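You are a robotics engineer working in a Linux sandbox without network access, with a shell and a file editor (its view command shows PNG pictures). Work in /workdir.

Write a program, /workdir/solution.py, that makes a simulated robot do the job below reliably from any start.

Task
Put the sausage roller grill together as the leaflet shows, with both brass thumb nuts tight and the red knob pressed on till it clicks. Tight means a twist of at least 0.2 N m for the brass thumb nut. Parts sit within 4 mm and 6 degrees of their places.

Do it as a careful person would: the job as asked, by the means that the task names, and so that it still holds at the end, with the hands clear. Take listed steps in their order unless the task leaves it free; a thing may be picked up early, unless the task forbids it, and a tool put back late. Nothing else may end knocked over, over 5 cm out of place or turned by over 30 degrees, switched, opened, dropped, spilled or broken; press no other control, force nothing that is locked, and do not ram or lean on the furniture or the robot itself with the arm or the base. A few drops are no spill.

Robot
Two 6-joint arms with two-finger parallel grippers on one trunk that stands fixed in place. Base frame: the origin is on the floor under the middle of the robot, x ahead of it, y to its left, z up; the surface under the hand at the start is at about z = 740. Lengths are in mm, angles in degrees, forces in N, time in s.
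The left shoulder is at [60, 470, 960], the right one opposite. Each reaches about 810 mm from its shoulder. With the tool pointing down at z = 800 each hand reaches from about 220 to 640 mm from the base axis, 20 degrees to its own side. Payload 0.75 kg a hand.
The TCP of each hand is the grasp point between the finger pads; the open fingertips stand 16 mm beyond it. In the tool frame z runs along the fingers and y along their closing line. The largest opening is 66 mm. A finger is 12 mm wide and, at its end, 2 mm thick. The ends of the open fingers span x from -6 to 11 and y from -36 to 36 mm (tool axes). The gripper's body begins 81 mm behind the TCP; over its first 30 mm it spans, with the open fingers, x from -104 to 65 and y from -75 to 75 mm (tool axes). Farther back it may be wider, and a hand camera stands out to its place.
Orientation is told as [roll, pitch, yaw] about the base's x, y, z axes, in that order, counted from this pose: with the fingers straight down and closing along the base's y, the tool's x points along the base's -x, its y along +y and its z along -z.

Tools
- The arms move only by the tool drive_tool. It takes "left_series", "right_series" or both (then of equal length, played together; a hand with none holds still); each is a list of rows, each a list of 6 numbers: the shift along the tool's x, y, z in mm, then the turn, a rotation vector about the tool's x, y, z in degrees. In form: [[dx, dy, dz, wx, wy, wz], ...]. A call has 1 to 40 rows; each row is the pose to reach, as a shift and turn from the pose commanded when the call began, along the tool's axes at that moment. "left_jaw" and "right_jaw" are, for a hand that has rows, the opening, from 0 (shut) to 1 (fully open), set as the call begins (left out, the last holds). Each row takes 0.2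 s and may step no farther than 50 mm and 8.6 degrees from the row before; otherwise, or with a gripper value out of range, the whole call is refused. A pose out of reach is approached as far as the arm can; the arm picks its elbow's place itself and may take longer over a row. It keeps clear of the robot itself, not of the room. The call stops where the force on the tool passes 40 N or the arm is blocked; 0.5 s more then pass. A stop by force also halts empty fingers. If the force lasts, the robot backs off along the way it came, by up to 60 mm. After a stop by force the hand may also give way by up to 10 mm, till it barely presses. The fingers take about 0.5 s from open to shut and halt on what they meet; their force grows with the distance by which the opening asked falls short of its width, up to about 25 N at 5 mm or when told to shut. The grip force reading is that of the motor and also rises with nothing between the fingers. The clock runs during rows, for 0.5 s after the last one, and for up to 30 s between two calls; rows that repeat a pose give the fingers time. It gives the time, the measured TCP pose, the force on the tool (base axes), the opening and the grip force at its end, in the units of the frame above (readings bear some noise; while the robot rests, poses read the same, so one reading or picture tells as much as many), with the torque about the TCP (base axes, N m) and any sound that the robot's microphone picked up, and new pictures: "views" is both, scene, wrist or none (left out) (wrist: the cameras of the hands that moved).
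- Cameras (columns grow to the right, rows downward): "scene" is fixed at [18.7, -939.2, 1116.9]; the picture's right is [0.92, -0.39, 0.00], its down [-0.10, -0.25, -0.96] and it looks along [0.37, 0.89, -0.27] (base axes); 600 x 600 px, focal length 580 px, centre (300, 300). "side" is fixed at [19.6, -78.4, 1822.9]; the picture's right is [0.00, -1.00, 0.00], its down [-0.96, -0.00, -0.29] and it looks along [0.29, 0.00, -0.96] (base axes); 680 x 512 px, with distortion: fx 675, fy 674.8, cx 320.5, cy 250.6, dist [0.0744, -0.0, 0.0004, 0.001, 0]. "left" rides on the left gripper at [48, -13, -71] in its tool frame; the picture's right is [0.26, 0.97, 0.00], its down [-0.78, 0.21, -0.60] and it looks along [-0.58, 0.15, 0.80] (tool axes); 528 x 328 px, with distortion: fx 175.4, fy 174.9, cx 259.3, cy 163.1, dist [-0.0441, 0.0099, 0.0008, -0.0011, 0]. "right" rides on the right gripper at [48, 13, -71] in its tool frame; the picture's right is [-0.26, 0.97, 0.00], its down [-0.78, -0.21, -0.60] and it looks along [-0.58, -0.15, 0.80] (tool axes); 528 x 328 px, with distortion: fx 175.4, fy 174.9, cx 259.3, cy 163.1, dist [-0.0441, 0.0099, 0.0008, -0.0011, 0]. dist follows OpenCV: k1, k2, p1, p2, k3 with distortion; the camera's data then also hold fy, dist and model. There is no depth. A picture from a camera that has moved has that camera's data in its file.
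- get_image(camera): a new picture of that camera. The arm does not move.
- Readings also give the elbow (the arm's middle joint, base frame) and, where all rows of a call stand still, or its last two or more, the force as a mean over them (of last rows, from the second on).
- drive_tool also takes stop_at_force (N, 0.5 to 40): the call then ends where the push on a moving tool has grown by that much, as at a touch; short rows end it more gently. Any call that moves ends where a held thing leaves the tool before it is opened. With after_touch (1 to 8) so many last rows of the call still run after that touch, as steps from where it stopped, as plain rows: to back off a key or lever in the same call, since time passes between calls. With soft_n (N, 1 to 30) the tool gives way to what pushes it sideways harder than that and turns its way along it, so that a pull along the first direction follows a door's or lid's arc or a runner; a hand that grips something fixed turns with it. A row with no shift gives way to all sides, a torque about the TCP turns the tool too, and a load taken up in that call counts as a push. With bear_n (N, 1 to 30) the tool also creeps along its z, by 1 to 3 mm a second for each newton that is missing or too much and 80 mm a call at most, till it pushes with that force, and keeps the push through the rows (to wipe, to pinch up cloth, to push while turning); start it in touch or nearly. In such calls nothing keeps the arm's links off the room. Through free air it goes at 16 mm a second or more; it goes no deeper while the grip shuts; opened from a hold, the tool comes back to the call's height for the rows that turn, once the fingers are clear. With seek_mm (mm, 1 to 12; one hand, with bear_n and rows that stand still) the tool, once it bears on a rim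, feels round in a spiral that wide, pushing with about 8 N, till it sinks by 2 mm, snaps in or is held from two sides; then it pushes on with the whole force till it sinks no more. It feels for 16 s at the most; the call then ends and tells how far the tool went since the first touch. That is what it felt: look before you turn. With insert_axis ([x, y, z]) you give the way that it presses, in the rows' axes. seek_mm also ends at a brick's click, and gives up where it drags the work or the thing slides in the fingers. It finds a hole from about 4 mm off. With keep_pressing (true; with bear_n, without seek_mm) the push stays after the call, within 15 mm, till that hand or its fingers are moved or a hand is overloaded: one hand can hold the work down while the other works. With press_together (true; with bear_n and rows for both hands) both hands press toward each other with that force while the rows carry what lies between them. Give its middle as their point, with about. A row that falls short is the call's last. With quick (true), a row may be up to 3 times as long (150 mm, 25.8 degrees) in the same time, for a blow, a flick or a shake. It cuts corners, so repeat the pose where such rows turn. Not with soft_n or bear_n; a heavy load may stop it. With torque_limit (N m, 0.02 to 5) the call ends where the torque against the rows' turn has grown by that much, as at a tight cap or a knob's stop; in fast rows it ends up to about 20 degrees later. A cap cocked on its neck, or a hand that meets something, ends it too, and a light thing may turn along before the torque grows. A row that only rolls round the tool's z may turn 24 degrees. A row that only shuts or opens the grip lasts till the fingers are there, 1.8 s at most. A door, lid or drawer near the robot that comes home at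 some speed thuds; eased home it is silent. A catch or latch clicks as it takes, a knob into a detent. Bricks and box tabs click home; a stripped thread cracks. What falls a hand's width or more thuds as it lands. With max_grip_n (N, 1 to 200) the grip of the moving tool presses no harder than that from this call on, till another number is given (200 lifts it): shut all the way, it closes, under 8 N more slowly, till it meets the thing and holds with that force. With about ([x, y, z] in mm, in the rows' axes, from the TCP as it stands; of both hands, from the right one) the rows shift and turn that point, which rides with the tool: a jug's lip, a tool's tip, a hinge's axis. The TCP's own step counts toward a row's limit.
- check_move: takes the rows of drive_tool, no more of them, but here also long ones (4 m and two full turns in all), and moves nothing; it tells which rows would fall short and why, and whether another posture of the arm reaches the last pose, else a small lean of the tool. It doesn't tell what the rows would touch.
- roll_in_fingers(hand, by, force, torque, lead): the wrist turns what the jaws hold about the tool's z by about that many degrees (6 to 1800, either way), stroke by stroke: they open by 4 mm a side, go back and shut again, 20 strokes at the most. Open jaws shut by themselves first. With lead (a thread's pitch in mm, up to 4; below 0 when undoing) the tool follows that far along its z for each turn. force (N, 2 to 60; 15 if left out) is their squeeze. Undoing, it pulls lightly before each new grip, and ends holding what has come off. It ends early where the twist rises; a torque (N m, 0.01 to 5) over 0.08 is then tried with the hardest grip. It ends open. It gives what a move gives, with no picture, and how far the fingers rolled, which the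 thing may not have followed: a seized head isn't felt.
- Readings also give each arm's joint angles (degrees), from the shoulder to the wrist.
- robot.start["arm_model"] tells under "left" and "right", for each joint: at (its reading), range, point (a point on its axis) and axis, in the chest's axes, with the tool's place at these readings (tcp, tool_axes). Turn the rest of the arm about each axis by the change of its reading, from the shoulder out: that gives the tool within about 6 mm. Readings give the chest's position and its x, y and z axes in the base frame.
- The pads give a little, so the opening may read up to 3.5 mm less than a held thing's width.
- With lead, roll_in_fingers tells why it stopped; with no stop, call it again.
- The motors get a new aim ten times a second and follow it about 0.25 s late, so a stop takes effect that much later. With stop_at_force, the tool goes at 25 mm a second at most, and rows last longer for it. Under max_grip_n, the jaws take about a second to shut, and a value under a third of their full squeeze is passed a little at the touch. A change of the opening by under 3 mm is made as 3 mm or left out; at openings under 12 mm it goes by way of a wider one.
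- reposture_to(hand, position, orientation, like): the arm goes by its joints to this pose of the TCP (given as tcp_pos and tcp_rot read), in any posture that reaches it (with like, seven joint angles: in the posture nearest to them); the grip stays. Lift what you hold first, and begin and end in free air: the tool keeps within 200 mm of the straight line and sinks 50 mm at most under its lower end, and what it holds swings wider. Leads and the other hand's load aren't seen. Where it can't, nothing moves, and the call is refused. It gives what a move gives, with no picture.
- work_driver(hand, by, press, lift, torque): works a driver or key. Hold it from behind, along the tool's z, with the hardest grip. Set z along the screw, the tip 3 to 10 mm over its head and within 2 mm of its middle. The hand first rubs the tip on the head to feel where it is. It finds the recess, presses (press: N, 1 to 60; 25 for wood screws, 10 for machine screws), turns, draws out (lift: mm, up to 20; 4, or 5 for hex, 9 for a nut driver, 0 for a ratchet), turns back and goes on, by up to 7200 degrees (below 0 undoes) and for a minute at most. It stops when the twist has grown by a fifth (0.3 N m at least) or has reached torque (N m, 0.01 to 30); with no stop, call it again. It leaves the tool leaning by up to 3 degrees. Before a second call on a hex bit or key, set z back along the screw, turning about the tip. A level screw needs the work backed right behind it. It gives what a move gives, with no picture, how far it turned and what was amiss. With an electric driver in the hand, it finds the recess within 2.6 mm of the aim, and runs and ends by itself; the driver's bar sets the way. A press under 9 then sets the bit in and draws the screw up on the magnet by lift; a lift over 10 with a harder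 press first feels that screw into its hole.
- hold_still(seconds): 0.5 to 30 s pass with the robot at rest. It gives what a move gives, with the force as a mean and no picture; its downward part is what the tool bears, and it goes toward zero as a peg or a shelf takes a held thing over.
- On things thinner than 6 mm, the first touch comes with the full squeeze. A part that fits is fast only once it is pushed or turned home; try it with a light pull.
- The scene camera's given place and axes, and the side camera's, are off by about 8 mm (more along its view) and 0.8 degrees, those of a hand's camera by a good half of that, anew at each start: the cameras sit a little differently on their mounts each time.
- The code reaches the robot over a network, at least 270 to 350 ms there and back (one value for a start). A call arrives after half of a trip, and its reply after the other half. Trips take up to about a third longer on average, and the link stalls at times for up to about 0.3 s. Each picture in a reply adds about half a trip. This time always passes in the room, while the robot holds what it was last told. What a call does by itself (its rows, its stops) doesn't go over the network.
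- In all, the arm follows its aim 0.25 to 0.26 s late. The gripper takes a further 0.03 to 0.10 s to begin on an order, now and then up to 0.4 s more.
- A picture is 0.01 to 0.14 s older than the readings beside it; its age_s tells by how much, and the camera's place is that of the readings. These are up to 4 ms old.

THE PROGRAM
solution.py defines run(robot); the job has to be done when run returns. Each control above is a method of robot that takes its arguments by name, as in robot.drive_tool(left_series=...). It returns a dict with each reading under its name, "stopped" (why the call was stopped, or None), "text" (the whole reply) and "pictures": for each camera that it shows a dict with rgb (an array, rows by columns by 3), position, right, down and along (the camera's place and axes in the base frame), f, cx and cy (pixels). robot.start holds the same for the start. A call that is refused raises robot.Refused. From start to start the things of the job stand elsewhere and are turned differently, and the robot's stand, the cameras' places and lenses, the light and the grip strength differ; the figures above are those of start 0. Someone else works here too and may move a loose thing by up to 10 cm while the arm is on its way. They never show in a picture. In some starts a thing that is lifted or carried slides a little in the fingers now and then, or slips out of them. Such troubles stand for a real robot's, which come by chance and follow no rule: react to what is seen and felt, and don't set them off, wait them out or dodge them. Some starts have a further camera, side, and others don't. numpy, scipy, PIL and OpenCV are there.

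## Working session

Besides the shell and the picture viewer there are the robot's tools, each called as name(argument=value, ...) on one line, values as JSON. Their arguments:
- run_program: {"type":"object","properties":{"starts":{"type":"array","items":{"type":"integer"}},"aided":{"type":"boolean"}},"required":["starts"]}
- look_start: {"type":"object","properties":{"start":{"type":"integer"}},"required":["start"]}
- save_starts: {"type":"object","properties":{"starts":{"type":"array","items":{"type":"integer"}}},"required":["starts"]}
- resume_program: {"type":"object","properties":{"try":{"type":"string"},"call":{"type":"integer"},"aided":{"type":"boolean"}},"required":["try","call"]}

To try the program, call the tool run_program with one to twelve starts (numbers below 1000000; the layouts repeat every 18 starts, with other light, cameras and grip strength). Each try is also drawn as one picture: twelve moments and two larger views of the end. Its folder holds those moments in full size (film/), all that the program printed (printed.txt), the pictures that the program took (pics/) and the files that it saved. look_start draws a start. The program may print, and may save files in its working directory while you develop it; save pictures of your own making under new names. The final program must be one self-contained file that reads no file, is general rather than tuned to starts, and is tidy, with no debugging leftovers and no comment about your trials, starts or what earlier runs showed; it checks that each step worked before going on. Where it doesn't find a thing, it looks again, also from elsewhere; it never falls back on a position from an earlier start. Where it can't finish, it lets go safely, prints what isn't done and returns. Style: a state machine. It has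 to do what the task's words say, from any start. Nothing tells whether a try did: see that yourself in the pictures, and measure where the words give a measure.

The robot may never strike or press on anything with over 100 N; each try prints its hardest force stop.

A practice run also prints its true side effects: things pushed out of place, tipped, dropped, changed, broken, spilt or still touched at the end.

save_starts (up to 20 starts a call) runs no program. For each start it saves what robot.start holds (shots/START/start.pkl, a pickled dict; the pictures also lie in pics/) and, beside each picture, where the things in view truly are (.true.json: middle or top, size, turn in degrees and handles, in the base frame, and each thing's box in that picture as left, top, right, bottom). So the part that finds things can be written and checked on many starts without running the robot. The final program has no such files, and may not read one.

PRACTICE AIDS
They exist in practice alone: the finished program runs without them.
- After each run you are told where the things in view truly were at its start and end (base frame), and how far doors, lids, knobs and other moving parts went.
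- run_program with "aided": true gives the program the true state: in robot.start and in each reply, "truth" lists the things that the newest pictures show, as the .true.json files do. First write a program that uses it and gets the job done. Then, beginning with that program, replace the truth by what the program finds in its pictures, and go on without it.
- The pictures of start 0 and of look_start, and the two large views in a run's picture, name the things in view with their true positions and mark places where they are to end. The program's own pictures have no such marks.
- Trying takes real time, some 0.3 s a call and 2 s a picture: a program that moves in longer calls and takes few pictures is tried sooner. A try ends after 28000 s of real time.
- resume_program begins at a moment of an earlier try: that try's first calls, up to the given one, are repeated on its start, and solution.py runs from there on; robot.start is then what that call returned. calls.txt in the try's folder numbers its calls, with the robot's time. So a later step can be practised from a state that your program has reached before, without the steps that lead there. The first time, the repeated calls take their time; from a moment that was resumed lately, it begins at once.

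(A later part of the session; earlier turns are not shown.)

```bash
cd /workdir; cat src/f_world.py src/g_cell.py
```

```text
# ---------------------------------------------------------------- what is known of the world

JOINT_DOUBT = [1.2, 0.8, 0.8, 3.5, 2.5, 3.0]
BASE_DOUBT = [4.0, 4.0, 2.5, 0.5, 0.5, 0.3]
SLACK_DOUBT = np.array([0.7, 0.7, 0.6, 0.25, 0.25, 0.15])
MOUNT_DOUBT = [3.0, 3.0, 3.0, 0.3, 0.3, 0.3]
TABLE_RIM = np.array([55.0, 140.0])
CHART_ORIGIN, CHART_CELLS, CELL = np.array([160.0, -720.0]), (160, 350), 4.0
# For each kind: the inset of its probes and the yaws to try them at.
SEARCH = {"board": (14, range(-90, 90, 2)), "body": (6, range(-90, 90, 6)), "pan": (4, range(-180, 180, 4)),
          "cradle": (4, range(-90, 90, 3)), "roller": (3, range(-90, 90, 4)), "bar": (3, range(-90, 90, 3)),
          "nut": (3, (0,)), "knob": (3, (0,))}
# The ways of lying, as yaw and roll, that the probes cannot tell apart.
ALIKE = {"body": [(yaw, 0) for yaw in range(0, 360, 15)], "bar": [(0, 0), (0, 90)],
         "nut": [(0, 0), (0, 180), *itertools.product(range(0, 360, 30), (56, 90))],
         "knob": [(0, 0), *itertools.product(range(0, 180, 30), (90,))]}


def resting(shift, yaw):
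    """The doubt about a thing that lies flat."""
    return np.array([shift, shift, 0.3, 0.15, 0.15, yaw])


def carried(basis, start, end):
    """A twist about the point start, told about the point end."""
    return np.r_[basis[:3] + np.cross(basis[3:].T * RAD, end - start).T, basis[3:]]


def probes(kind):
    """Spots on a part's top just inside its outline, and spots just outside it: x, y, z, material, sign."""
    things = [(SHAPES["roller"], seat) for seat in SEATS] if kind == "cradle" else [(SHAPES[kind], np.eye(4))]
    inset, eye = SEARCH[kind][0], 1e5 * Z
    half = np.abs(SHAPES[kind].points[:, :2]).max(0) + inset + 12
    grid = np.stack(np.meshgrid(*(np.arange(-h, h, 2.0) for h in half), [0], indexing="ij"), -1)[:, :, 0]
    depth, material, _ = (a.reshape(grid.shape[:2]) for a in cast_all(things, eye, unit(grid.reshape(-1, 3) - eye)))
    height, main = np.maximum(1e5 - depth, -20), np.bincount(material[material > 0]).argmax()
    inward, outward = (2 * cv2.distanceTransform(m.astype(np.uint8), cv2.DIST_L2, 3) for m in (material > 0, material == 0))
    groups = [(np.abs(inward - inset - 2) <= 2) & (material == main), (inward >= inset) & (material != main)]
    groups = [np.c_[grid[g][:, :2], height[g], material[g], np.ones(g.sum())] for g in groups]
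    ring, nearby = np.abs(outward - inset - 3) <= 2, cv2.dilate(height, np.ones((inset + 7, inset + 7)))
    groups.append(np.c_[grid[ring][:, :2], nearby[ring], np.tile([main, -1], (ring.sum(), 1))])
    shuffle = np.random.default_rng(0).permutation
    return np.concatenate([shuffle(group)[:count] for group, count in zip(groups, (60, 16, 60))])


class Thing:
    """A part, whose pose is kept in the frame of whatever holds it: an arm, another part or the room."""

    def __init__(self, kind, slot):
        self.kind, self.shape, self.slot = kind, SHAPES[kind], slot
        self.local, self.holder, self.known, self.met = np.eye(4), None, False, False
        self.agreement, self.seen = 0.0, 0

    @property
    def pose(self):
        return self.local if self.holder is None else self.holder.pose @ self.local

    @property
    def position(self):
        return self.pose[:3, 3]

    @property
    def middle(self):
        return apply(self.pose, (self.shape.low + self.shape.high) / 2)


class World:
    """A Kalman filter over the arms' errors and the parts' poses, fed with edges in the hands' pictures."""

    def __init__(self, arms, kinds):
        self.arms = arms
        for index, arm in enumerate(arms):
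            arm.slot = 24 * index
        self.things = [Thing(kind, 24 * len(arms) + 6 * index) for index, kind in enumerate(kinds)]
        doubts = np.r_[np.tile(np.r_[JOINT_DOUBT, BASE_DOUBT, SLACK_DOUBT, MOUNT_DOUBT], len(arms)), np.ones(6 * len(kinds))]
        self.covariance = np.diag(doubts ** 2)
        self.probes = {kind: probes(kind) for kind in set(kinds)}

    def all(self, kind):
        return [thing for thing in self.things if thing.kind == kind]

    def known(self):
        return [thing for thing in self.things if thing.known]

    def basis(self, item):
        """The twist of a part or a tool, about its origin, for each number of the state."""
        basis = np.zeros((6, len(self.covariance)))
        if isinstance(item, Arm):
            pose, rates = forward(item.base, item.joints + item.offsets)
            basis[:, item.slot:item.slot + 18] = np.c_[rates, carried(np.eye(6), item.base[:3, 3], pose[:3, 3]), np.eye(6)]
        elif item is not None:
            holder = np.eye(4) if item.holder is None else item.holder.pose
            basis = carried(self.basis(item.holder), holder[:3, 3], item.position)
            basis[:, item.slot:item.slot + 6] = np.kron(np.eye(2), holder[:3, :3])
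        return basis

    def correct(self, step):
        for arm in self.arms:
            offsets, base, slack, mount = step[arm.slot:arm.slot + 24].reshape(4, 6)
            arm.offsets, arm.slack = arm.offsets + offsets, arm.slack + slack
            arm.base, arm.mount = nudged(arm.base, base), nudged(arm.mount, mount)
        for thing in self.things:
            thing.local = nudged(thing.local, step[thing.slot:thing.slot + 6])

    def snapshot(self):
        return self.covariance.copy(), [(item, dict(vars(item))) for item in (*self.arms, *self.things)]

    def restore(self, snapshot):
        self.covariance = snapshot[0].copy()
        for item, values in snapshot[1]:
            vars(item).update(values)

    def put(self, thing, pose, doubt, holder=None):
        """Starts afresh with a part's pose, given in the frame of its holder."""
        span = slice(thing.slot, thing.slot + 6)
        self.covariance[span], self.covariance[:, span] = 0, 0
        thing.local, thing.holder, thing.known, thing.met = pose, holder, True, True
        self.loosen(thing, doubt)

    def loosen(self, thing, doubt):
        """Allows for a part having moved, along the axes of its holder."""
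        span = slice(thing.slot, thing.slot + 6)
        self.covariance[span, span] += np.diag(np.square(doubt))

    def attach(self, thing, holder):
        """From now on the part moves with another holder."""
        pose, outer = thing.pose, np.eye(4) if holder is None else holder.pose
        relative = self.basis(thing) - carried(self.basis(holder), outer[:3, 3], pose[:3, 3])
        change = np.eye(len(self.covariance))
        change[thing.slot:thing.slot + 6] = np.kron(np.eye(2), outer[:3, :3].T) @ relative
        self.covariance = change @ self.covariance @ change.T
        thing.local, thing.holder = inverse(outer) @ pose, holder

    def age(self, arm):
        """What the joint offsets do not explain fades as the arm moves on."""
        moved = difference(arm.reading, arm.seen_from)
        keep = 0.96 * np.exp(-norm(moved[:3]) / 200 - norm(moved[3:]) / 120)
        span = slice(arm.slot + 12, arm.slot + 18)
        self.covariance[span] *= keep
        self.covariance[:, span] *= keep
        self.covariance[span, span] += np.diag(SLACK_DOUBT ** 2 * (1 - keep ** 2))
        arm.slack, arm.seen_from = arm.slack * keep, arm.reading

    def scenery(self):
        """Shape, pose and owner of all that may be in view."""
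        return ([(thing.shape, thing.pose, thing) for thing in self.known()]
                + [(shape, pose, arm) for arm in self.arms for shape, pose in arm.outfit()])

    def edges(self, arm, group):
        """The edges of some parts or fingers in the arm's picture, and how they shift with the state."""
        scene = [entry for entry in self.scenery() if entry[0] is not HAND or entry[2] is not arm]
        wanted = [i for i, (shape, _, owner) in enumerate(scene) if owner in group and shape is not HAND]
        edges = Edges(arm.picture, arm.camera, [entry[:2] for entry in scene], wanted)
        eye = carried(self.basis(arm), arm.pose[:3, 3], arm.camera[:3, 3])
        eye[:, arm.slot + 18:arm.slot + 24] = np.kron(np.eye(2), arm.pose[:3, :3])
        rates = -edges.jacobian(arm.camera[:3, 3]) @ eye
        for index in np.unique(edges.owner):
            owner, rows = scene[index][2], edges.owner == index
            rates[rows] += edges.jacobian(owner.pose[:3, 3])[rows] @ self.basis(owner)
        edges.owners = np.array([entry[2] for entry in scene], object)[edges.owner]
        return edges, rates

    def match(self, arm, group, needed=0.3):
        """Fits a group to the arm's picture. Gives the fit's merit, or None and changes nothing."""
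        before = self.snapshot()
        values, vectors = np.linalg.eigh(self.covariance)
        root = vectors * np.sqrt(np.maximum(values, 1e-10))
        moved, reach = np.zeros(len(root)), None
        for thing in group:
            thing.seen, thing.agreement = 0, 0.0
        while True:
            edges, rates = self.edges(arm, group)
            if len(rates) < 8:
                self.restore(before)
                return None
            rates = rates @ root
            first = reach is None
            reach = np.clip(2.5 * np.percentile(np.linalg.norm(rates, axis=1), 85) + 2, 4, 36) if first else max(4, reach / 3)
            strength, ways = np.linalg.eigh(rates.T @ rates / len(rates))
            ways = ways[:, strength > min(strength[-1] / 2, (0.4 if reach > 4 else 0.02) ** 2)]
            edges.search(arm.picture, reach)
            step, gained = edges.solve(rates @ ways, -moved @ ways, np.eye(ways.shape[1]), np.geomspace(reach / 3.5, 0.8, 8),
                                       starts=int(min(120, reach ** 2 / 4)) if first and reach > 4 else 1)
            moved += ways @ step
            self.correct(root @ ways @ step)
            if reach <= 4:
                break
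        worth = np.where(edges.telling, 1.0, 0.25)
        report = [(item, worth[edges.owners == item].sum(), (worth * edges.weight)[edges.owners == item].sum()) for item in group]
        fits = (worth @ edges.weight) / worth.sum() >= needed
        if fits:
            spread = root @ ways
            self.covariance -= spread @ (np.eye(len(gained)) - np.linalg.inv(np.eye(len(gained)) + gained)) @ spread.T
        else:
            self.restore(before)
        for item, seen, agreed in report:
            item.seen, item.agreement = seen, agreed / max(seen, 1e-6)
        self.last_edges = edges
        return worth @ (edges.weight - 0.4) - moved @ moved if fits else None

    def observe(self, arm, but=None):
        """Works in what the arm's newest picture shows of its fingers, and of the known parts but one."""
        self.age(arm)
        if not any(thing.holder is arm for thing in self.things):
            self.match(arm, [arm])
        settled = [thing for thing in self.known() if thing is not but]
        if settled:
            self.match(arm, settled)

    def track(self, arm, thing, doubts, needed):
        """Fits a part that may have moved by one of some doubts; each further doubt has to fit clearly better."""
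        before, best = self.snapshot(), (-np.inf, None)
        for rank, doubt in enumerate(doubts):
            self.loosen(thing, doubt)
            merit = self.match(arm, [thing], needed)
            log(f'      track {thing.kind} {rank} {thing.agreement:.2f}/{thing.seen:.0f}', merit and round(merit, 1), difference(thing.local, dict(before[1])[thing]["local"]).round(1))
            if merit is not None and merit - 3.5 * rank > best[0]:
                best = merit - 3.5 * rank, self.snapshot()
            self.restore(before)
        self.restore(best[1] or before)
        return best[1] is not None

    def candidates(self, arm, thing, count):
        """The places where the colours in the arm's picture suit a part best, as (x, y, yaw)."""
        picture, camera = arm.picture, arm.camera
        height, yaws = BOARD_TOP + ROLLER_RADIUS * (thing.kind == "roller"), SEARCH[thing.kind][1]
        coarse = np.stack(np.meshgrid(np.arange(2, picture.width, 4), np.arange(2, picture.height, 4)), -1)
        scene = [(shape, pose) for shape, pose, owner in self.scenery() if owner is not thing and shape is not HAND]
        behind = cast_all(scene, camera[:3, 3], picture.rays(coarse.reshape(-1, 2)) @ camera[:3, :3].T)[1]

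        @functools.cache
        def votes(material):
            telling = (behind == BLUE) | ((behind == NOTHING) & (material != STEEL))
            telling = cv2.resize(telling.reshape(coarse.shape[:2]).astype(np.float32), (picture.width, picture.height))
            return np.where(picture.looks_like(material), telling, -telling)

        cells = CHART_ORIGIN + CELL * np.indices(CHART_CELLS).reshape(2, -1).T
        pad = int(np.linalg.norm(self.probes[thing.kind][:, :2], axis=1).max() / CELL) + 2

        @functools.cache
        def chart(material, z):
            local = apply(inverse(camera), np.c_[cells, np.full(len(cells), z)])
            pixels = picture.project(local)
            layer = picture.read(votes(material), pixels.reshape(*CHART_CELLS, 2))
            return np.pad(layer * (picture.shows(pixels) & (local[:, 2] > 0)).reshape(CHART_CELLS), pad)

        @functools.cache
        def evidence(material, z, sign):
            return chart(material, z) if sign > 0 else -np.minimum(chart(material, z), chart(material, BOARD_TOP))

        probes, scores = self.probes[thing.kind], np.zeros((len(yaws), *CHART_CELLS), np.float32)
        for score, yaw in zip(scores, yaws):
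            corners = np.rint(probes[:, :3] @ turn(yaw * Z).T / CELL).astype(int) + pad
            for (i, j, _), (_, _, z, material, sign) in zip(corners, probes):
                layer = evidence(int(material), height + 6 * round(z / 6), sign)
                score += layer[i:i + CHART_CELLS[0], j:j + CHART_CELLS[1]] / len(probes)
        best, found = scores.max(0), []
        board = self.all("board")[0]
        if board.known:
            beyond = np.abs(apply(inverse(board.pose), np.c_[cells, 0 * cells[:, 0]])[:, :2]) - BOARD_HALF
            best[(beyond > (0 if thing.kind in ("body", "cradle") else TABLE_RIM)).any(1).reshape(CHART_CELLS)] = -1
        for _ in range(count):
            i, j = np.unravel_index(cv2.blur(best, (3, 3)).argmax(), CHART_CELLS)
            found.append((float(best[i, j]), *(CHART_ORIGIN + CELL * np.array([i, j])), yaws[scores[:, i, j].argmax()]))
            best[max(i - 5, 0):i + 6, max(j - 5, 0):j + 6] = -1
        return found

    def lying(self, kind, x, y, rotation):
        """The pose of a part that lies on the board or the table with its middle over a spot."""
        shape, board = SHAPES[kind], self.all("board")[0]
        if kind in ("board", "body", "pan", "cradle"):
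            return frame((x, y, BOARD_TOP), rotation)
        on_board = (np.abs(apply(inverse(board.pose), (x, y, 0))[:2]) < BOARD_HALF).all()
        middle = rotation @ (shape.low + shape.high) / 2
        height = (BOARD_TOP if on_board else TABLE_TOP) - (shape.skin @ rotation[2]).min()
        return frame((x - middle[0], y - middle[1], height), rotation)

    def choose(self, arm, thing, guesses, needed):
        """Tries several (pose, doubt) pairs for a part, and keeps the one that fits the arm's picture best."""
        thing.known = False
        before, best = self.snapshot(), (-np.inf, None)
        others = [(other.shape, other.pose) for other in self.known() if other.kind != "board"]
        for pose, doubt in guesses:
            self.put(thing, pose, doubt)
            merit = self.match(arm, [thing], needed)
            if merit is not None and merit > best[0] and gap_between([(thing.shape, thing.pose)], others) > -2.5:
                best = merit, self.snapshot()
            self.restore(before)
        self.restore(best[1] or before)
        return thing.known

    def guesses(self, kind, x, y, yaw):
        for extra, roll in ALIKE.get(kind, [(0, 0)]):
            doubt = resting(20, 6) if kind in ("board", "body") else resting(3 + SEARCH[kind][0], 3)
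            if kind in ("nut", "knob") and roll % 180:
                doubt[2:] = 1, 3, 3, 12
            yield self.lying(kind, x, y, turn((yaw + extra) * Z) @ turn(roll * X)), doubt

    def find(self, arm, thing):
        """Looks for a part anywhere in the arm's picture."""
        thing.known = False
        found = self.candidates(arm, thing, 3)
        least, needed = 0.3 if thing.kind in ("board", "body") else 0.45, 0.47 if thing.kind in ("body", "cradle") else 0.56
        spots = [spot for score, *spot in found if score > max(least, found[0][0] - 0.15)]
        return self.choose(arm, thing, [guess for spot in spots for guess in self.guesses(thing.kind, *spot)], needed)


# ---------------------------------------------------------------- looking and travelling

KINDS = ["board", "body", "cradle", "pan", "bar", "bar", "knob", "nut", "nut"] + ["roller"] * 5
TRAVEL_FLOOR = BOARD_TOP + 165
CLOSE_LOOK = {"body": 320, "cradle": 360, "pan": 320, "roller": 280, "bar": 300, "nut": 170, "knob": 190}
MAY_HAVE_MOVED = (resting(1.5, 1), resting(7, 5))
SIGHT = unit([-0.19, 0, 1])
VIEW_SPOTS = [(-20, 0), (-20, 280), (-50, -330), (-140, -110), (90, -380), (-140, 140), (-150, -440), (100, -140), (100, 140),
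              (-150, 420), (30, -530), (100, 420)]


class Cell:
    """Both arms in the world that they know."""

    def __init__(self, robot):
        self.sounds = []
        self.left, self.right = self.arms = Arm(robot, "left", self.sounds), Arm(robot, "right", self.sounds)
        self.left.partner, self.right.partner = self.right, self.left
        self.world, self.looker = World(self.arms, KINDS), None
        self.board, self.cradle, self.body = (self.world.all(kind)[0] for kind in ("board", "cradle", "body"))

    def load(self, arm):
        return next((thing for thing in self.world.things if thing.holder is arm), None)

    def clearance(self, arm, pose, opening, ignore=()):
        """The least gap that the hand would leave to the things around it."""
        others = [(thing.shape, thing.pose) for thing in self.world.known() if thing not in ignore and thing.holder is not arm]
        return gap_between(arm.outfit(pose, opening), others + [(ROOM, self.board.pose)] * self.board.known)

    def travel(self, arm, pose, alone=False, **options):
        """Goes up, over everything on the board, and down to a pose."""
        def raised(pose):
            load = [(thing.shape, pose @ thing.local) for thing in self.world.things if thing.holder is arm]
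            lowest = min(apply(place, shape.skin)[:, 2].min() for shape, place in arm.outfit(pose) + load)
            return shifted(pose, max(0.0, TRAVEL_FLOOR - lowest) * Z)

        if not alone and norm((arm.partner.pose - pose)[:2, 3]) < 340:
            self.park(arm.partner)
        way = [arm.begin()]
        for goal, straight in ((raised(arm.pose), True), (raised(pose), False), (pose, True)):
            if norm(difference(goal, arm.placed(way[-1]))) > 0.5:
                way += arm.route(way[-1], goal, straight)
        arm.follow(way[1:], **options)

    def park(self, arm):
        pose = frame((330, 420 * arm.side, 1040), pointing(-15 * arm.side))
        if norm((arm.pose - pose)[:3, 3]) > 40:
            self.travel(arm, pose, alone=True)

    def viewpoint(self, arm, target, distance):
        """A pose, as steep as may be, from which a target shows clear of the fingers."""
        away = target - arm.shoulder[:3, 3]
        ways = sorted(itertools.product(range(-4, 57, 4), (1, 0.85, 0.7)), key=lambda way: way[0] - 100 * way[1])
        for tilt, share in ways:
            rotation = pointing(-15 * arm.side, tilt, np.arctan2(away[1], away[0]) / RAD)
            pose = frame(target - rotation @ (share * distance * SIGHT + arm.mount[:3, 3]), rotation)
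            if arm.margin(pose) > 8 and self.clearance(arm, pose, OPEN) > 15:
                return pose
        return None

    def look(self, arm, thing=None, doubts=(), needed=0.3):
        """Takes a picture, and tells whether a part that may have moved by one of some doubts was seen in it."""
        self.looker = arm
        arm.take_picture()
        self.world.observe(arm, thing)
        for t in self.world.known():
            if t is not thing and t.seen > 25 and t.agreement < 0.33: log(f'      ODD {t.kind} {t.agreement:.2f}/{t.seen:.0f}')
        return thing is None or self.world.track(arm, thing, doubts, needed)

    def view(self, target, distance, *sought):
        """Looks at a place from above with the free hand that is nearer, and tells whether that worked."""
        for arm in sorted(self.arms, key=lambda arm: norm(arm.shoulder[:3, 3] - target) + 30 * arm.side):
            pose = None if self.load(arm) else self.viewpoint(arm, target, distance)
            if pose is not None:
                self.travel(arm, pose, jaw=OPEN)
                return self.look(arm, *sought)
        return False

    def find_board(self):
        """Has each hand in turn look over the whole board, which shows how its arm is set."""
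        for arm in (self.right, self.left):
            for x, y, tilt in itertools.product((260, 320), (170, 280, 60), (6, 13)):
                self.travel(arm, frame((x, y * arm.side, 1100), pointing(-15 * arm.side, tilt)), jaw=OPEN)
                if self.board.known:
                    if self.look(arm, self.board, [np.zeros(6)], 0.58):
                        break
                elif self.look(arm) and self.world.find(arm, self.board):
                    break
            else:
                raise Trouble("the board was not found")

    def spot(self, thing):
        """Looks for a part in the newest picture, and makes sure of it from right above."""
        if not self.world.find(self.looker, thing):
            return False
        thing.known = False
        log('    spotted', thing.kind, thing.middle.round(), f'{thing.agreement:.2f}/{thing.seen:.0f}')
        return self.view(thing.middle, CLOSE_LOOK[thing.kind]) and self.world.find(self.looker, thing)

    def locate(self, thing):
        """Looks for a part all over the board, beginning where it was last."""
        spots = [apply(self.board.pose, (x, y, 0)) for x, y in VIEW_SPOTS]
        if thing.met:
            last = np.r_[thing.middle[:2], BOARD_TOP]
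            spots = [last] + sorted(spots, key=lambda spot: norm(spot - last))
        thing.known, thing.local, thing.holder = False, thing.pose, None
        fresh = norm(difference(self.looker.reading, self.looker.seen_from)) < 1
        if fresh and thing is not self.body and self.spot(thing):
            return
        for distance, spot in itertools.product((370, 260), spots):
            if self.view(spot, distance) and self.spot(thing):
                return
        raise Trouble(f"the {thing.kind} was not found")

    def confirm(self, thing, doubts=MAY_HAVE_MOVED):
        """Sees whether a part is still about where it was, and looks for it if not."""
        if not (thing.known and self.view(thing.middle, CLOSE_LOOK[thing.kind], thing, doubts, 0.45)):
            self.locate(thing)

    def survey(self):
        self.find_board()
        self.locate(self.cradle)
        for roller, seat in zip(self.world.all("roller"), SEATS):
            self.world.put(roller, seat, (0.5, 2, 0.3, 0.3, 0.3, 0.5), self.cradle)
        for thing in self.world.things:
            if not thing.known:
                self.locate(thing)
                log('  located', thing.kind, thing.middle.round(), round(yaw_of(thing.pose)), round(angle_between(thing.pose[:3, 2], Z)), f'{thing.agreement:.2f}/{thing.seen:.0f}')
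```

```bash
cd /workdir; cat src/h_plan.py src/i_handling.py
```

```text
# ---------------------------------------------------------------- choosing grips

Grip = collections.namedtuple("Grip", "pose width cost")
Stance = collections.namedtuple("Stance", "cost arm grip place", defaults=(np.inf, None, None, None))
STANDOFF, PICK_LIFT, PICK_SPARE = 45.0, 30.0, 14.0
by_cost = operator.itemgetter(0)


def grips_at(kind, point, closing, width, depth, leans, cost=0.0, pad=PAD_MIDDLE, signs=(1,)):
    """Grips from above on a point of a part, leaning about the closing line, with the tips a depth below it."""
    for lean, sign in itertools.product(leans, signs):
        approach = turn(lean * closing) @ -Z
        rotation = np.c_[np.cross(sign * closing, approach), sign * closing, approach]
        beyond = min(depth, (depth - 5 * abs(np.sin(lean * RAD))) / max(np.cos(lean * RAD), 0.1))
        pose = frame(point - rotation @ (pad, 0, FINGERTIP - beyond), rotation)
        if gap_between([(HAND, pose)], [(SHAPES[kind], np.eye(4))]) > 5:
            yield Grip(pose, width, cost)


def pokes_at(point, azimuths, cost=0.0):
    """Ways to have the tips of the shut fingers at a point."""
    for yaw, (tilt, azimuth) in itertools.product(range(0, 360, 90), [(0, 0), *itertools.product(range(6, 49, 6), azimuths)]):
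        rotation = pointing(yaw, tilt, azimuth)
        yield Grip(frame(point - rotation @ (PAD_MIDDLE + 1, 0, FINGERTIP), rotation), 0.0, cost)


def spins(axis, step):
    return [frame(rotation=turn(angle * axis)) for angle in range(0, 360, step)]


GRIPS = {"pan": [*grips_at("pan", np.array([-104.7, 0, 11]), X, 26.1, 7, range(-45, 46, 5), signs=(1, -1)),
                 *grips_at("pan", np.array([93, 0, 10.5]), X, 2.5, 6.5, range(-30, 31, 5), 2.0, signs=(1, -1))],
         "roller": [grip for s in (0, -10, 10, -20, 20) for grip in
                    grips_at("roller", s * Y, X, 25, 7, range(-40, 41, 10), (s / 14) ** 2)],
         "bar": [grip for s in (0, -20, 20, -40, 40) for grip in
                 grips_at("bar", np.array([s, 0, 7]), Y, 15.4, 5.5, range(-50, 51, 10), (s / 25) ** 2)],
         "nut": [*grips_at("nut", 11.5 * Z, Y, 26, 7.5, range(-130, 131, 5), pad=0)],
         "knob": [*grips_at("knob", 15 * Z, Y, 35, 8, range(-130, 131, 5), pad=1),
                  *grips_at("knob", 18.5 * Z, Y, 35, 3.5, range(-30, 31, 3), 1.5, pad=2)]}
POKES = {"pan": [*pokes_at(np.array([-126, 0, 9]), range(0, 360, 45)), *pokes_at(np.array([80, 0, 8]), range(0, 360, 45), 0.5)],
         "knob": [*pokes_at((KNOB_HEIGHT + 3) * Z, (0,))]}
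SYMMETRIES = {"pan": [np.eye(4)], "bar": spins(Z, 180), "nut": spins(Z, 15), "knob": spins(Z, 10),
              "roller": [flip @ spin for flip in spins(Z, 180) for spin in spins(Y, 10)]}
YAW_PERIOD = {"pan": 360, "roller": 180, "bar": 180, "nut": 1, "knob": 1}


def gape(grip, spare):
    """The opening that leaves a part free; the gripper cannot go straight to a narrow one."""
    return max(grip.width + spare, 13.0) if grip.width else 0.0


def effort(arm, *poses, steepest=62):
    """How awkward the first pose is for an arm; infinite where it cannot take them all."""
    wrist = poses[0][:3, 3] - HAND_LENGTH * poses[0][:3, 2] - arm.shoulder[:3, 3]
    if poses[0][2, 2] > -np.cos(steepest * RAD) or wrist @ wrist > (UPPER_ARM + FOREARM + 10) ** 2:
        return np.inf
    joints = np.array([arm.solve(pose) for pose in poses])
    margins = np.minimum(joints - JOINT_RANGE[:, 0], JOINT_RANGE[:, 1] - joints).min(0)
    if margins.min() < 4 or np.ptp(joints, axis=0).max() > 50:
        return np.inf
    return (angle_between(poses[0][:3, 2], -Z) / 22) ** 2 + (np.maximum(0, 20 - margins) ** 2).sum() / 100 + abs(joints[0, 5]) / 400


class Planner:
    """Finds the grips, and the changes of grip, that take a part from where it is to its place."""

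    def __init__(self, cell, thing):
        self.cell, self.thing = cell, thing

    def offers(self, grips):
        return [Stance(grip.cost, arm, grip) for arm in self.cell.arms for grip in grips]

    def best(self, offers, pose, lift=PICK_LIFT, spare=PICK_SPARE):
        """Which arm and grip suit the part best at a pose, with room to lift it and to come and go."""
        ranked = []
        for (cost, arm, grip, _), symmetry in itertools.product(offers, SYMMETRIES[self.thing.kind]):
            tool = pose @ symmetry @ grip.pose
            cost += effort(arm, tool, shifted(tool, lift * Z), shifted(tool, -STANDOFF * tool[:3, 2]))
            ranked.append(Stance(cost, arm, grip, pose @ symmetry))
        best = Stance()
        for cost, arm, grip, place in sorted(ranked, key=by_cost):
            if cost >= best.cost:
                break
            tool, opening = place @ grip.pose, gape(grip, spare)
            gap = self.cell.clearance(arm, tool, opening, [self.thing])
            cost += max(0, 5 - gap) ** 2 / 12
            ways = tool @ frame(-10 * Z), tool @ frame(-28 * Z), shifted(tool, lift / 2 * Z)
            if gap > -0.5 and cost < best.cost:
                if all(self.cell.clearance(arm, way, opening, [self.thing]) > min(gap, 3) - 1 for way in ways):
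                    best = Stance(cost, arm, grip, place)
        return best

    def each(self, pose, weight, *room):
        """For each arm and grip that can have the part at a pose, the best stance."""
        found = (self.best([offer._replace(cost=0)], pose, *room) for offer in self.offers(GRIPS[self.thing.kind]))
        return [stance._replace(cost=weight * (stance.cost + stance.grip.cost)) for stance in found if stance.arm]

    def meeting(self, giver, taker):
        """Poses of the part as each hand holds it, for passing it from one to the other in the air."""
        give, take = giver.grip, taker.grip
        apart = []
        for symmetry in SYMMETRIES[self.thing.kind]:
            other = symmetry @ take.pose
            tips, wrists = (norm(apply(give.pose, along * Z) - apply(other, along * Z)) for along in (9, -HAND_LENGTH))
            if tips > 24 and 190 < wrists < 400:
                gap = gap_between(giver.arm.outfit(give.pose, give.width + 14), taker.arm.outfit(other, take.width + 24))
                if gap > 7:
                    apart.append((max(0, 14 - gap) / 5, symmetry))
        best = (np.inf, None, None)
        rolls = range(-60, 61, 15) if self.thing.kind == "roller" else (0,)
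        for x, yaw, roll in itertools.product((340, 400), range(0, 360, 20), rolls if apart else ()):
            place = frame((x, 0, TRAVEL_FLOOR + 30), turn(yaw * Z) @ turn(roll * Y))
            held = place @ give.pose
            first = effort(giver.arm, held, held @ frame(-80 * Z), steepest=75)
            for cost, symmetry in apart if first < best[0] else ():
                tool = place @ symmetry @ take.pose
                if (apply(tool, -HAND_LENGTH * Z) - apply(held, -HAND_LENGTH * Z))[1] * taker.arm.side > 100:
                    cost += first + effort(taker.arm, tool, tool @ frame(-80 * Z), steepest=75)
                    best = min(best, (cost, place, place @ symmetry), key=by_cost)
        return best[1:]

    def free_spots(self, arms, roll=0):
        """Poses on the board, clear of everything else and well apart, the handiest for some arms first."""
        board, thing, taken = self.cell.board, self.thing, []
        others = [(other.shape, other.pose) for other in self.cell.world.known() if other not in (thing, board)]
        turns = [turn(yaw * Z) @ turn(roll * X) for yaw in range(0, 360 if roll else YAW_PERIOD[thing.kind], 90)]
        spots = []
        for rotation in turns:
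            skin = thing.shape.skin @ rotation.T
            room, height = BOARD_HALF - np.abs(skin[:, :2]).max(0) - 4, -skin[:, 2].min()
            spots += [board.pose @ frame((x, y, height), rotation) for x in range(-144, 145, 12) for y in range(-414, 415, 23)
                      if abs(x) < room[0] and abs(y) < room[1]]
        spots.sort(key=lambda spot: 0.1 * norm(spot[:3, 3] - thing.position)
                   + sum(max(520, norm(spot[:3, 3] - arm.shoulder[:3, 3])) for arm in arms))
        for spot in spots:
            if all(norm(difference(spot, other)) > 35 for other in taken) and gap_between([(thing.shape, spot)], others) > 12:
                taken.append(spot)
                yield spot

    def plan(self, goals, lift, spare, detour):
        """The stance for picking the part up and those that follow it, for the cheapest of some (cost, goal) pairs.

        The last is None where the part is to be put down on the way, which costs a detour. Gives None if there is no way.
        """
        picks = self.each(self.thing.pose, 0.5)
        places = [place._replace(cost=place.cost + cost) for cost, goal in goals for place in self.each(goal, 1.5, lift, spare)]
        pairs = sorted(((pick.cost + place.cost, pick, place) for pick in picks for place in places), key=by_cost)
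        best = next(((cost, [pick, place]) for cost, pick, place in pairs if pick.arm is place.arm and pick.grip is place.grip),
                    (np.inf, None))
        for cost, pick, place in pairs if self.thing.kind not in ("nut", "knob") else ():
            if cost + 5 < best[0] and pick.arm is not place.arm:
                give, take = self.meeting(pick, place)
                if give is not None:
                    best = cost + 5, [pick, pick._replace(place=give), place._replace(place=take), place]
        if pairs and best[0] > pairs[0][0] + detour and (self.thing.kind != "roller" or not best[1]):
            doubled = [[stance._replace(cost=2 * stance.cost) for stance in side] for side in (picks, places)]
            for spot in itertools.islice(self.free_spots([stance.arm for stance in pairs[0][1:]]), 8):
                down, up = (self.best(side, spot) for side in doubled)
                if down.arm and up.arm:
                    pick = next(pick for pick in picks if pick.arm is down.arm and pick.grip is down.grip)
                    best = min(best, ((down.cost + up.cost) / 2 + detour, [pick, down, None]), key=by_cost)
        return best[1]

    def set_aside(self, arm):
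        """Where the arm can put down the part that it holds."""
        offer = Stance(0, arm, Grip(inverse(self.thing.local), arm.gripped, 0))
        stances = [self.best([offer], spot) for spot in itertools.islice(self.free_spots([arm]), 12)]
        return min(stances, key=by_cost, default=Stance())

    def strokes(self, seat):
        """For screwing: the arm, the grip, and the angles about the stud between which that grip can turn."""
        runs, angles = [], np.arange(-360, 361, 6)
        for _, arm, grip, _ in self.offers([grip for grip in GRIPS["nut"] if grip.pose[2, 2] < -0.5]):
            tools = [seat @ flat(0, 0, 0, angle) @ grip.pose for angle in angles[:60]]
            free = [effort(arm, tool, shifted(tool, 9 * Z)) < np.inf and self.cell.clearance(arm, tool, 38, [self.thing]) > 1
                    for tool in tools]
            for fine, run in itertools.groupby(range(len(angles)), key=lambda index: free[index % 60]):
                run = angles[list(run)]
                if fine:
                    runs.append((2 * angle_between(grip.pose[:3, 2], -Z) - np.ptp(run), arm, grip, run.max(), run.min()))
        if not runs:
            raise Trouble("the nut cannot be reached for screwing")
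        return min(runs, key=by_cost)[1:]


# ---------------------------------------------------------------- picking up, passing on and putting down

IN_HAND = np.array([1.0, 0.3, 1.0, 0.7, 2.0, 0.7])
MAY_HAVE_SLID = ((1.0, 0, 1.0, 0.35, 2.0, 0.35), (5.0, 0, 5.0, 0.5, 8.0, 0.5))


class Handler(Cell):
    """Takes parts up, and changes the grip on them."""

    def close_in(self, thing, stance):
        """From the standoff: brings the open fingers round a part and shuts them on it."""
        arm, grip = stance.arm, stance.grip
        arm.move(*(thing.pose @ grip.pose @ frame(-back * Z) for back in (STANDOFF - 8, 14)), speed=0.5)
        if not self.look(arm, thing, [np.zeros(6)]):
            raise Trouble(f"the {thing.kind} is no longer between the fingers")
        arm.move(thing.pose @ grip.pose, speed=0.15)
        arm.settle(thing.pose @ grip.pose, within=(0.9, 0.9, 1.5), tries=3)
        tool = inverse(thing.pose) @ arm.pose
        arm.grip(0, rows=4)
        log('  gripped', thing.kind, arm.opening, difference(tool, grip.pose).round(1))
        if not -4 < arm.opening - grip.width < 2.5:
            raise Trouble(f"the grip on the {thing.kind} missed")
        closing, arm.gripped = grip.pose[:3, 1], arm.opening
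        tool = frame(tool[:3, 3] - closing * (closing @ (tool - grip.pose)[:3, 3]), swing(tool[:3, 1], closing) @ tool[:3, :3])
        self.world.put(thing, inverse(tool), IN_HAND, arm)

    def pick(self, thing, stance):
        arm, grip = stance.arm, stance.grip
        thing.local = thing.local @ inverse(thing.pose) @ stance.place
        self.travel(arm, stance.place @ grip.pose @ frame(-STANDOFF * Z), jaw=gape(grip, PICK_SPARE))
        if not self.look(arm, thing, MAY_HAVE_MOVED, 0.42):
            raise Trouble(f"the {thing.kind} has been moved")
        if self.clearance(arm, thing.pose @ grip.pose, gape(grip, PICK_SPARE), [thing]) < -2:
            raise Trouble(f"there is no room for the fingers at the {thing.kind}")
        self.close_in(thing, stance)
        arm.move(shifted(arm.pose, PICK_LIFT * Z), speed=0.4)
        self.check_load(thing)

    def check_load(self, thing):
        """Sees how a part lies in the fingers by now."""
        arm = thing.holder
        if arm.opening < arm.gripped - 5:
            raise Dropped(f"the {thing.kind} is no longer in the fingers")
        if not self.look(arm, thing, MAY_HAVE_SLID, 0.28):
            raise Trouble(f"the {thing.kind} has shifted in the fingers")

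    def let_go(self, thing, opening, holder=None):
        """Opens the fingers a little and draws them back."""
        arm = thing.holder
        self.world.attach(thing, holder)
        arm.grip(opening)
        arm.move(arm.pose @ frame(-STANDOFF * Z), speed=0.5)

    def hand_over(self, thing, give, take):
        giver, taker = give.arm, take.arm
        held, wanted = give.place @ inverse(thing.local), take.place @ take.grip.pose
        self.travel(taker, shifted(wanted @ frame(-80 * Z), 90 * taker.side * Y), alone=True, jaw=take.grip.width + 24)
        self.travel(giver, shifted(held, 70 * giver.side * Y), alone=True)
        giver.move(held)
        self.check_load(thing)
        thing.local = thing.local @ inverse(give.place) @ take.place
        if gap_between(giver.outfit(), taker.outfit(thing.pose @ take.grip.pose)) < 2:
            raise Trouble(f"the {thing.kind} has slid too far to be passed on")
        taker.move(thing.pose @ take.grip.pose @ frame(-80 * Z), thing.pose @ take.grip.pose @ frame(-STANDOFF * Z))
        if not self.look(taker, thing, MAY_HAVE_SLID):
            raise Trouble(f"the {thing.kind} was not seen in the other hand")
        self.close_in(thing, take)
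        giver.grip(give.grip.width + 16)
        giver.move(giver.pose @ frame(-70 * Z), shifted(giver.pose @ frame(-80 * Z), 90 * giver.side * Y))
        self.check_load(thing)
        self.park(giver)

    def put_down(self, thing, stance):
        arm = stance.arm
        self.travel(arm, shifted(stance.place, 25 * Z) @ inverse(thing.local))
        self.look(arm, thing, MAY_HAVE_SLID)
        if arm.move(shifted(stance.place, -1 * Z) @ inverse(thing.local), speed=0.15, stop_at_force=25):
            arm.settle(stance.place @ inverse(thing.local), within=(1.5, 1.5, 1.5), tries=2)
        self.let_go(thing, gape(stance.grip, 12))
        self.world.put(thing, shifted(stance.place, (thing.position - stance.place[:3, 3]) * (1, 1, 0)), resting(2, 1.5))
        if not self.look(arm, thing, MAY_HAVE_MOVED, 0.42):
            self.locate(thing)

    def back_off(self, arm):
        """Opens a hand that carries nothing, and draws it back from whatever it is at."""
        if not self.load(arm):
            if arm.opening > 5:
                arm.grip(min(arm.opening + 8, OPEN))
            arm.move(arm.pose @ frame(-STANDOFF * Z), speed=0.5)
```

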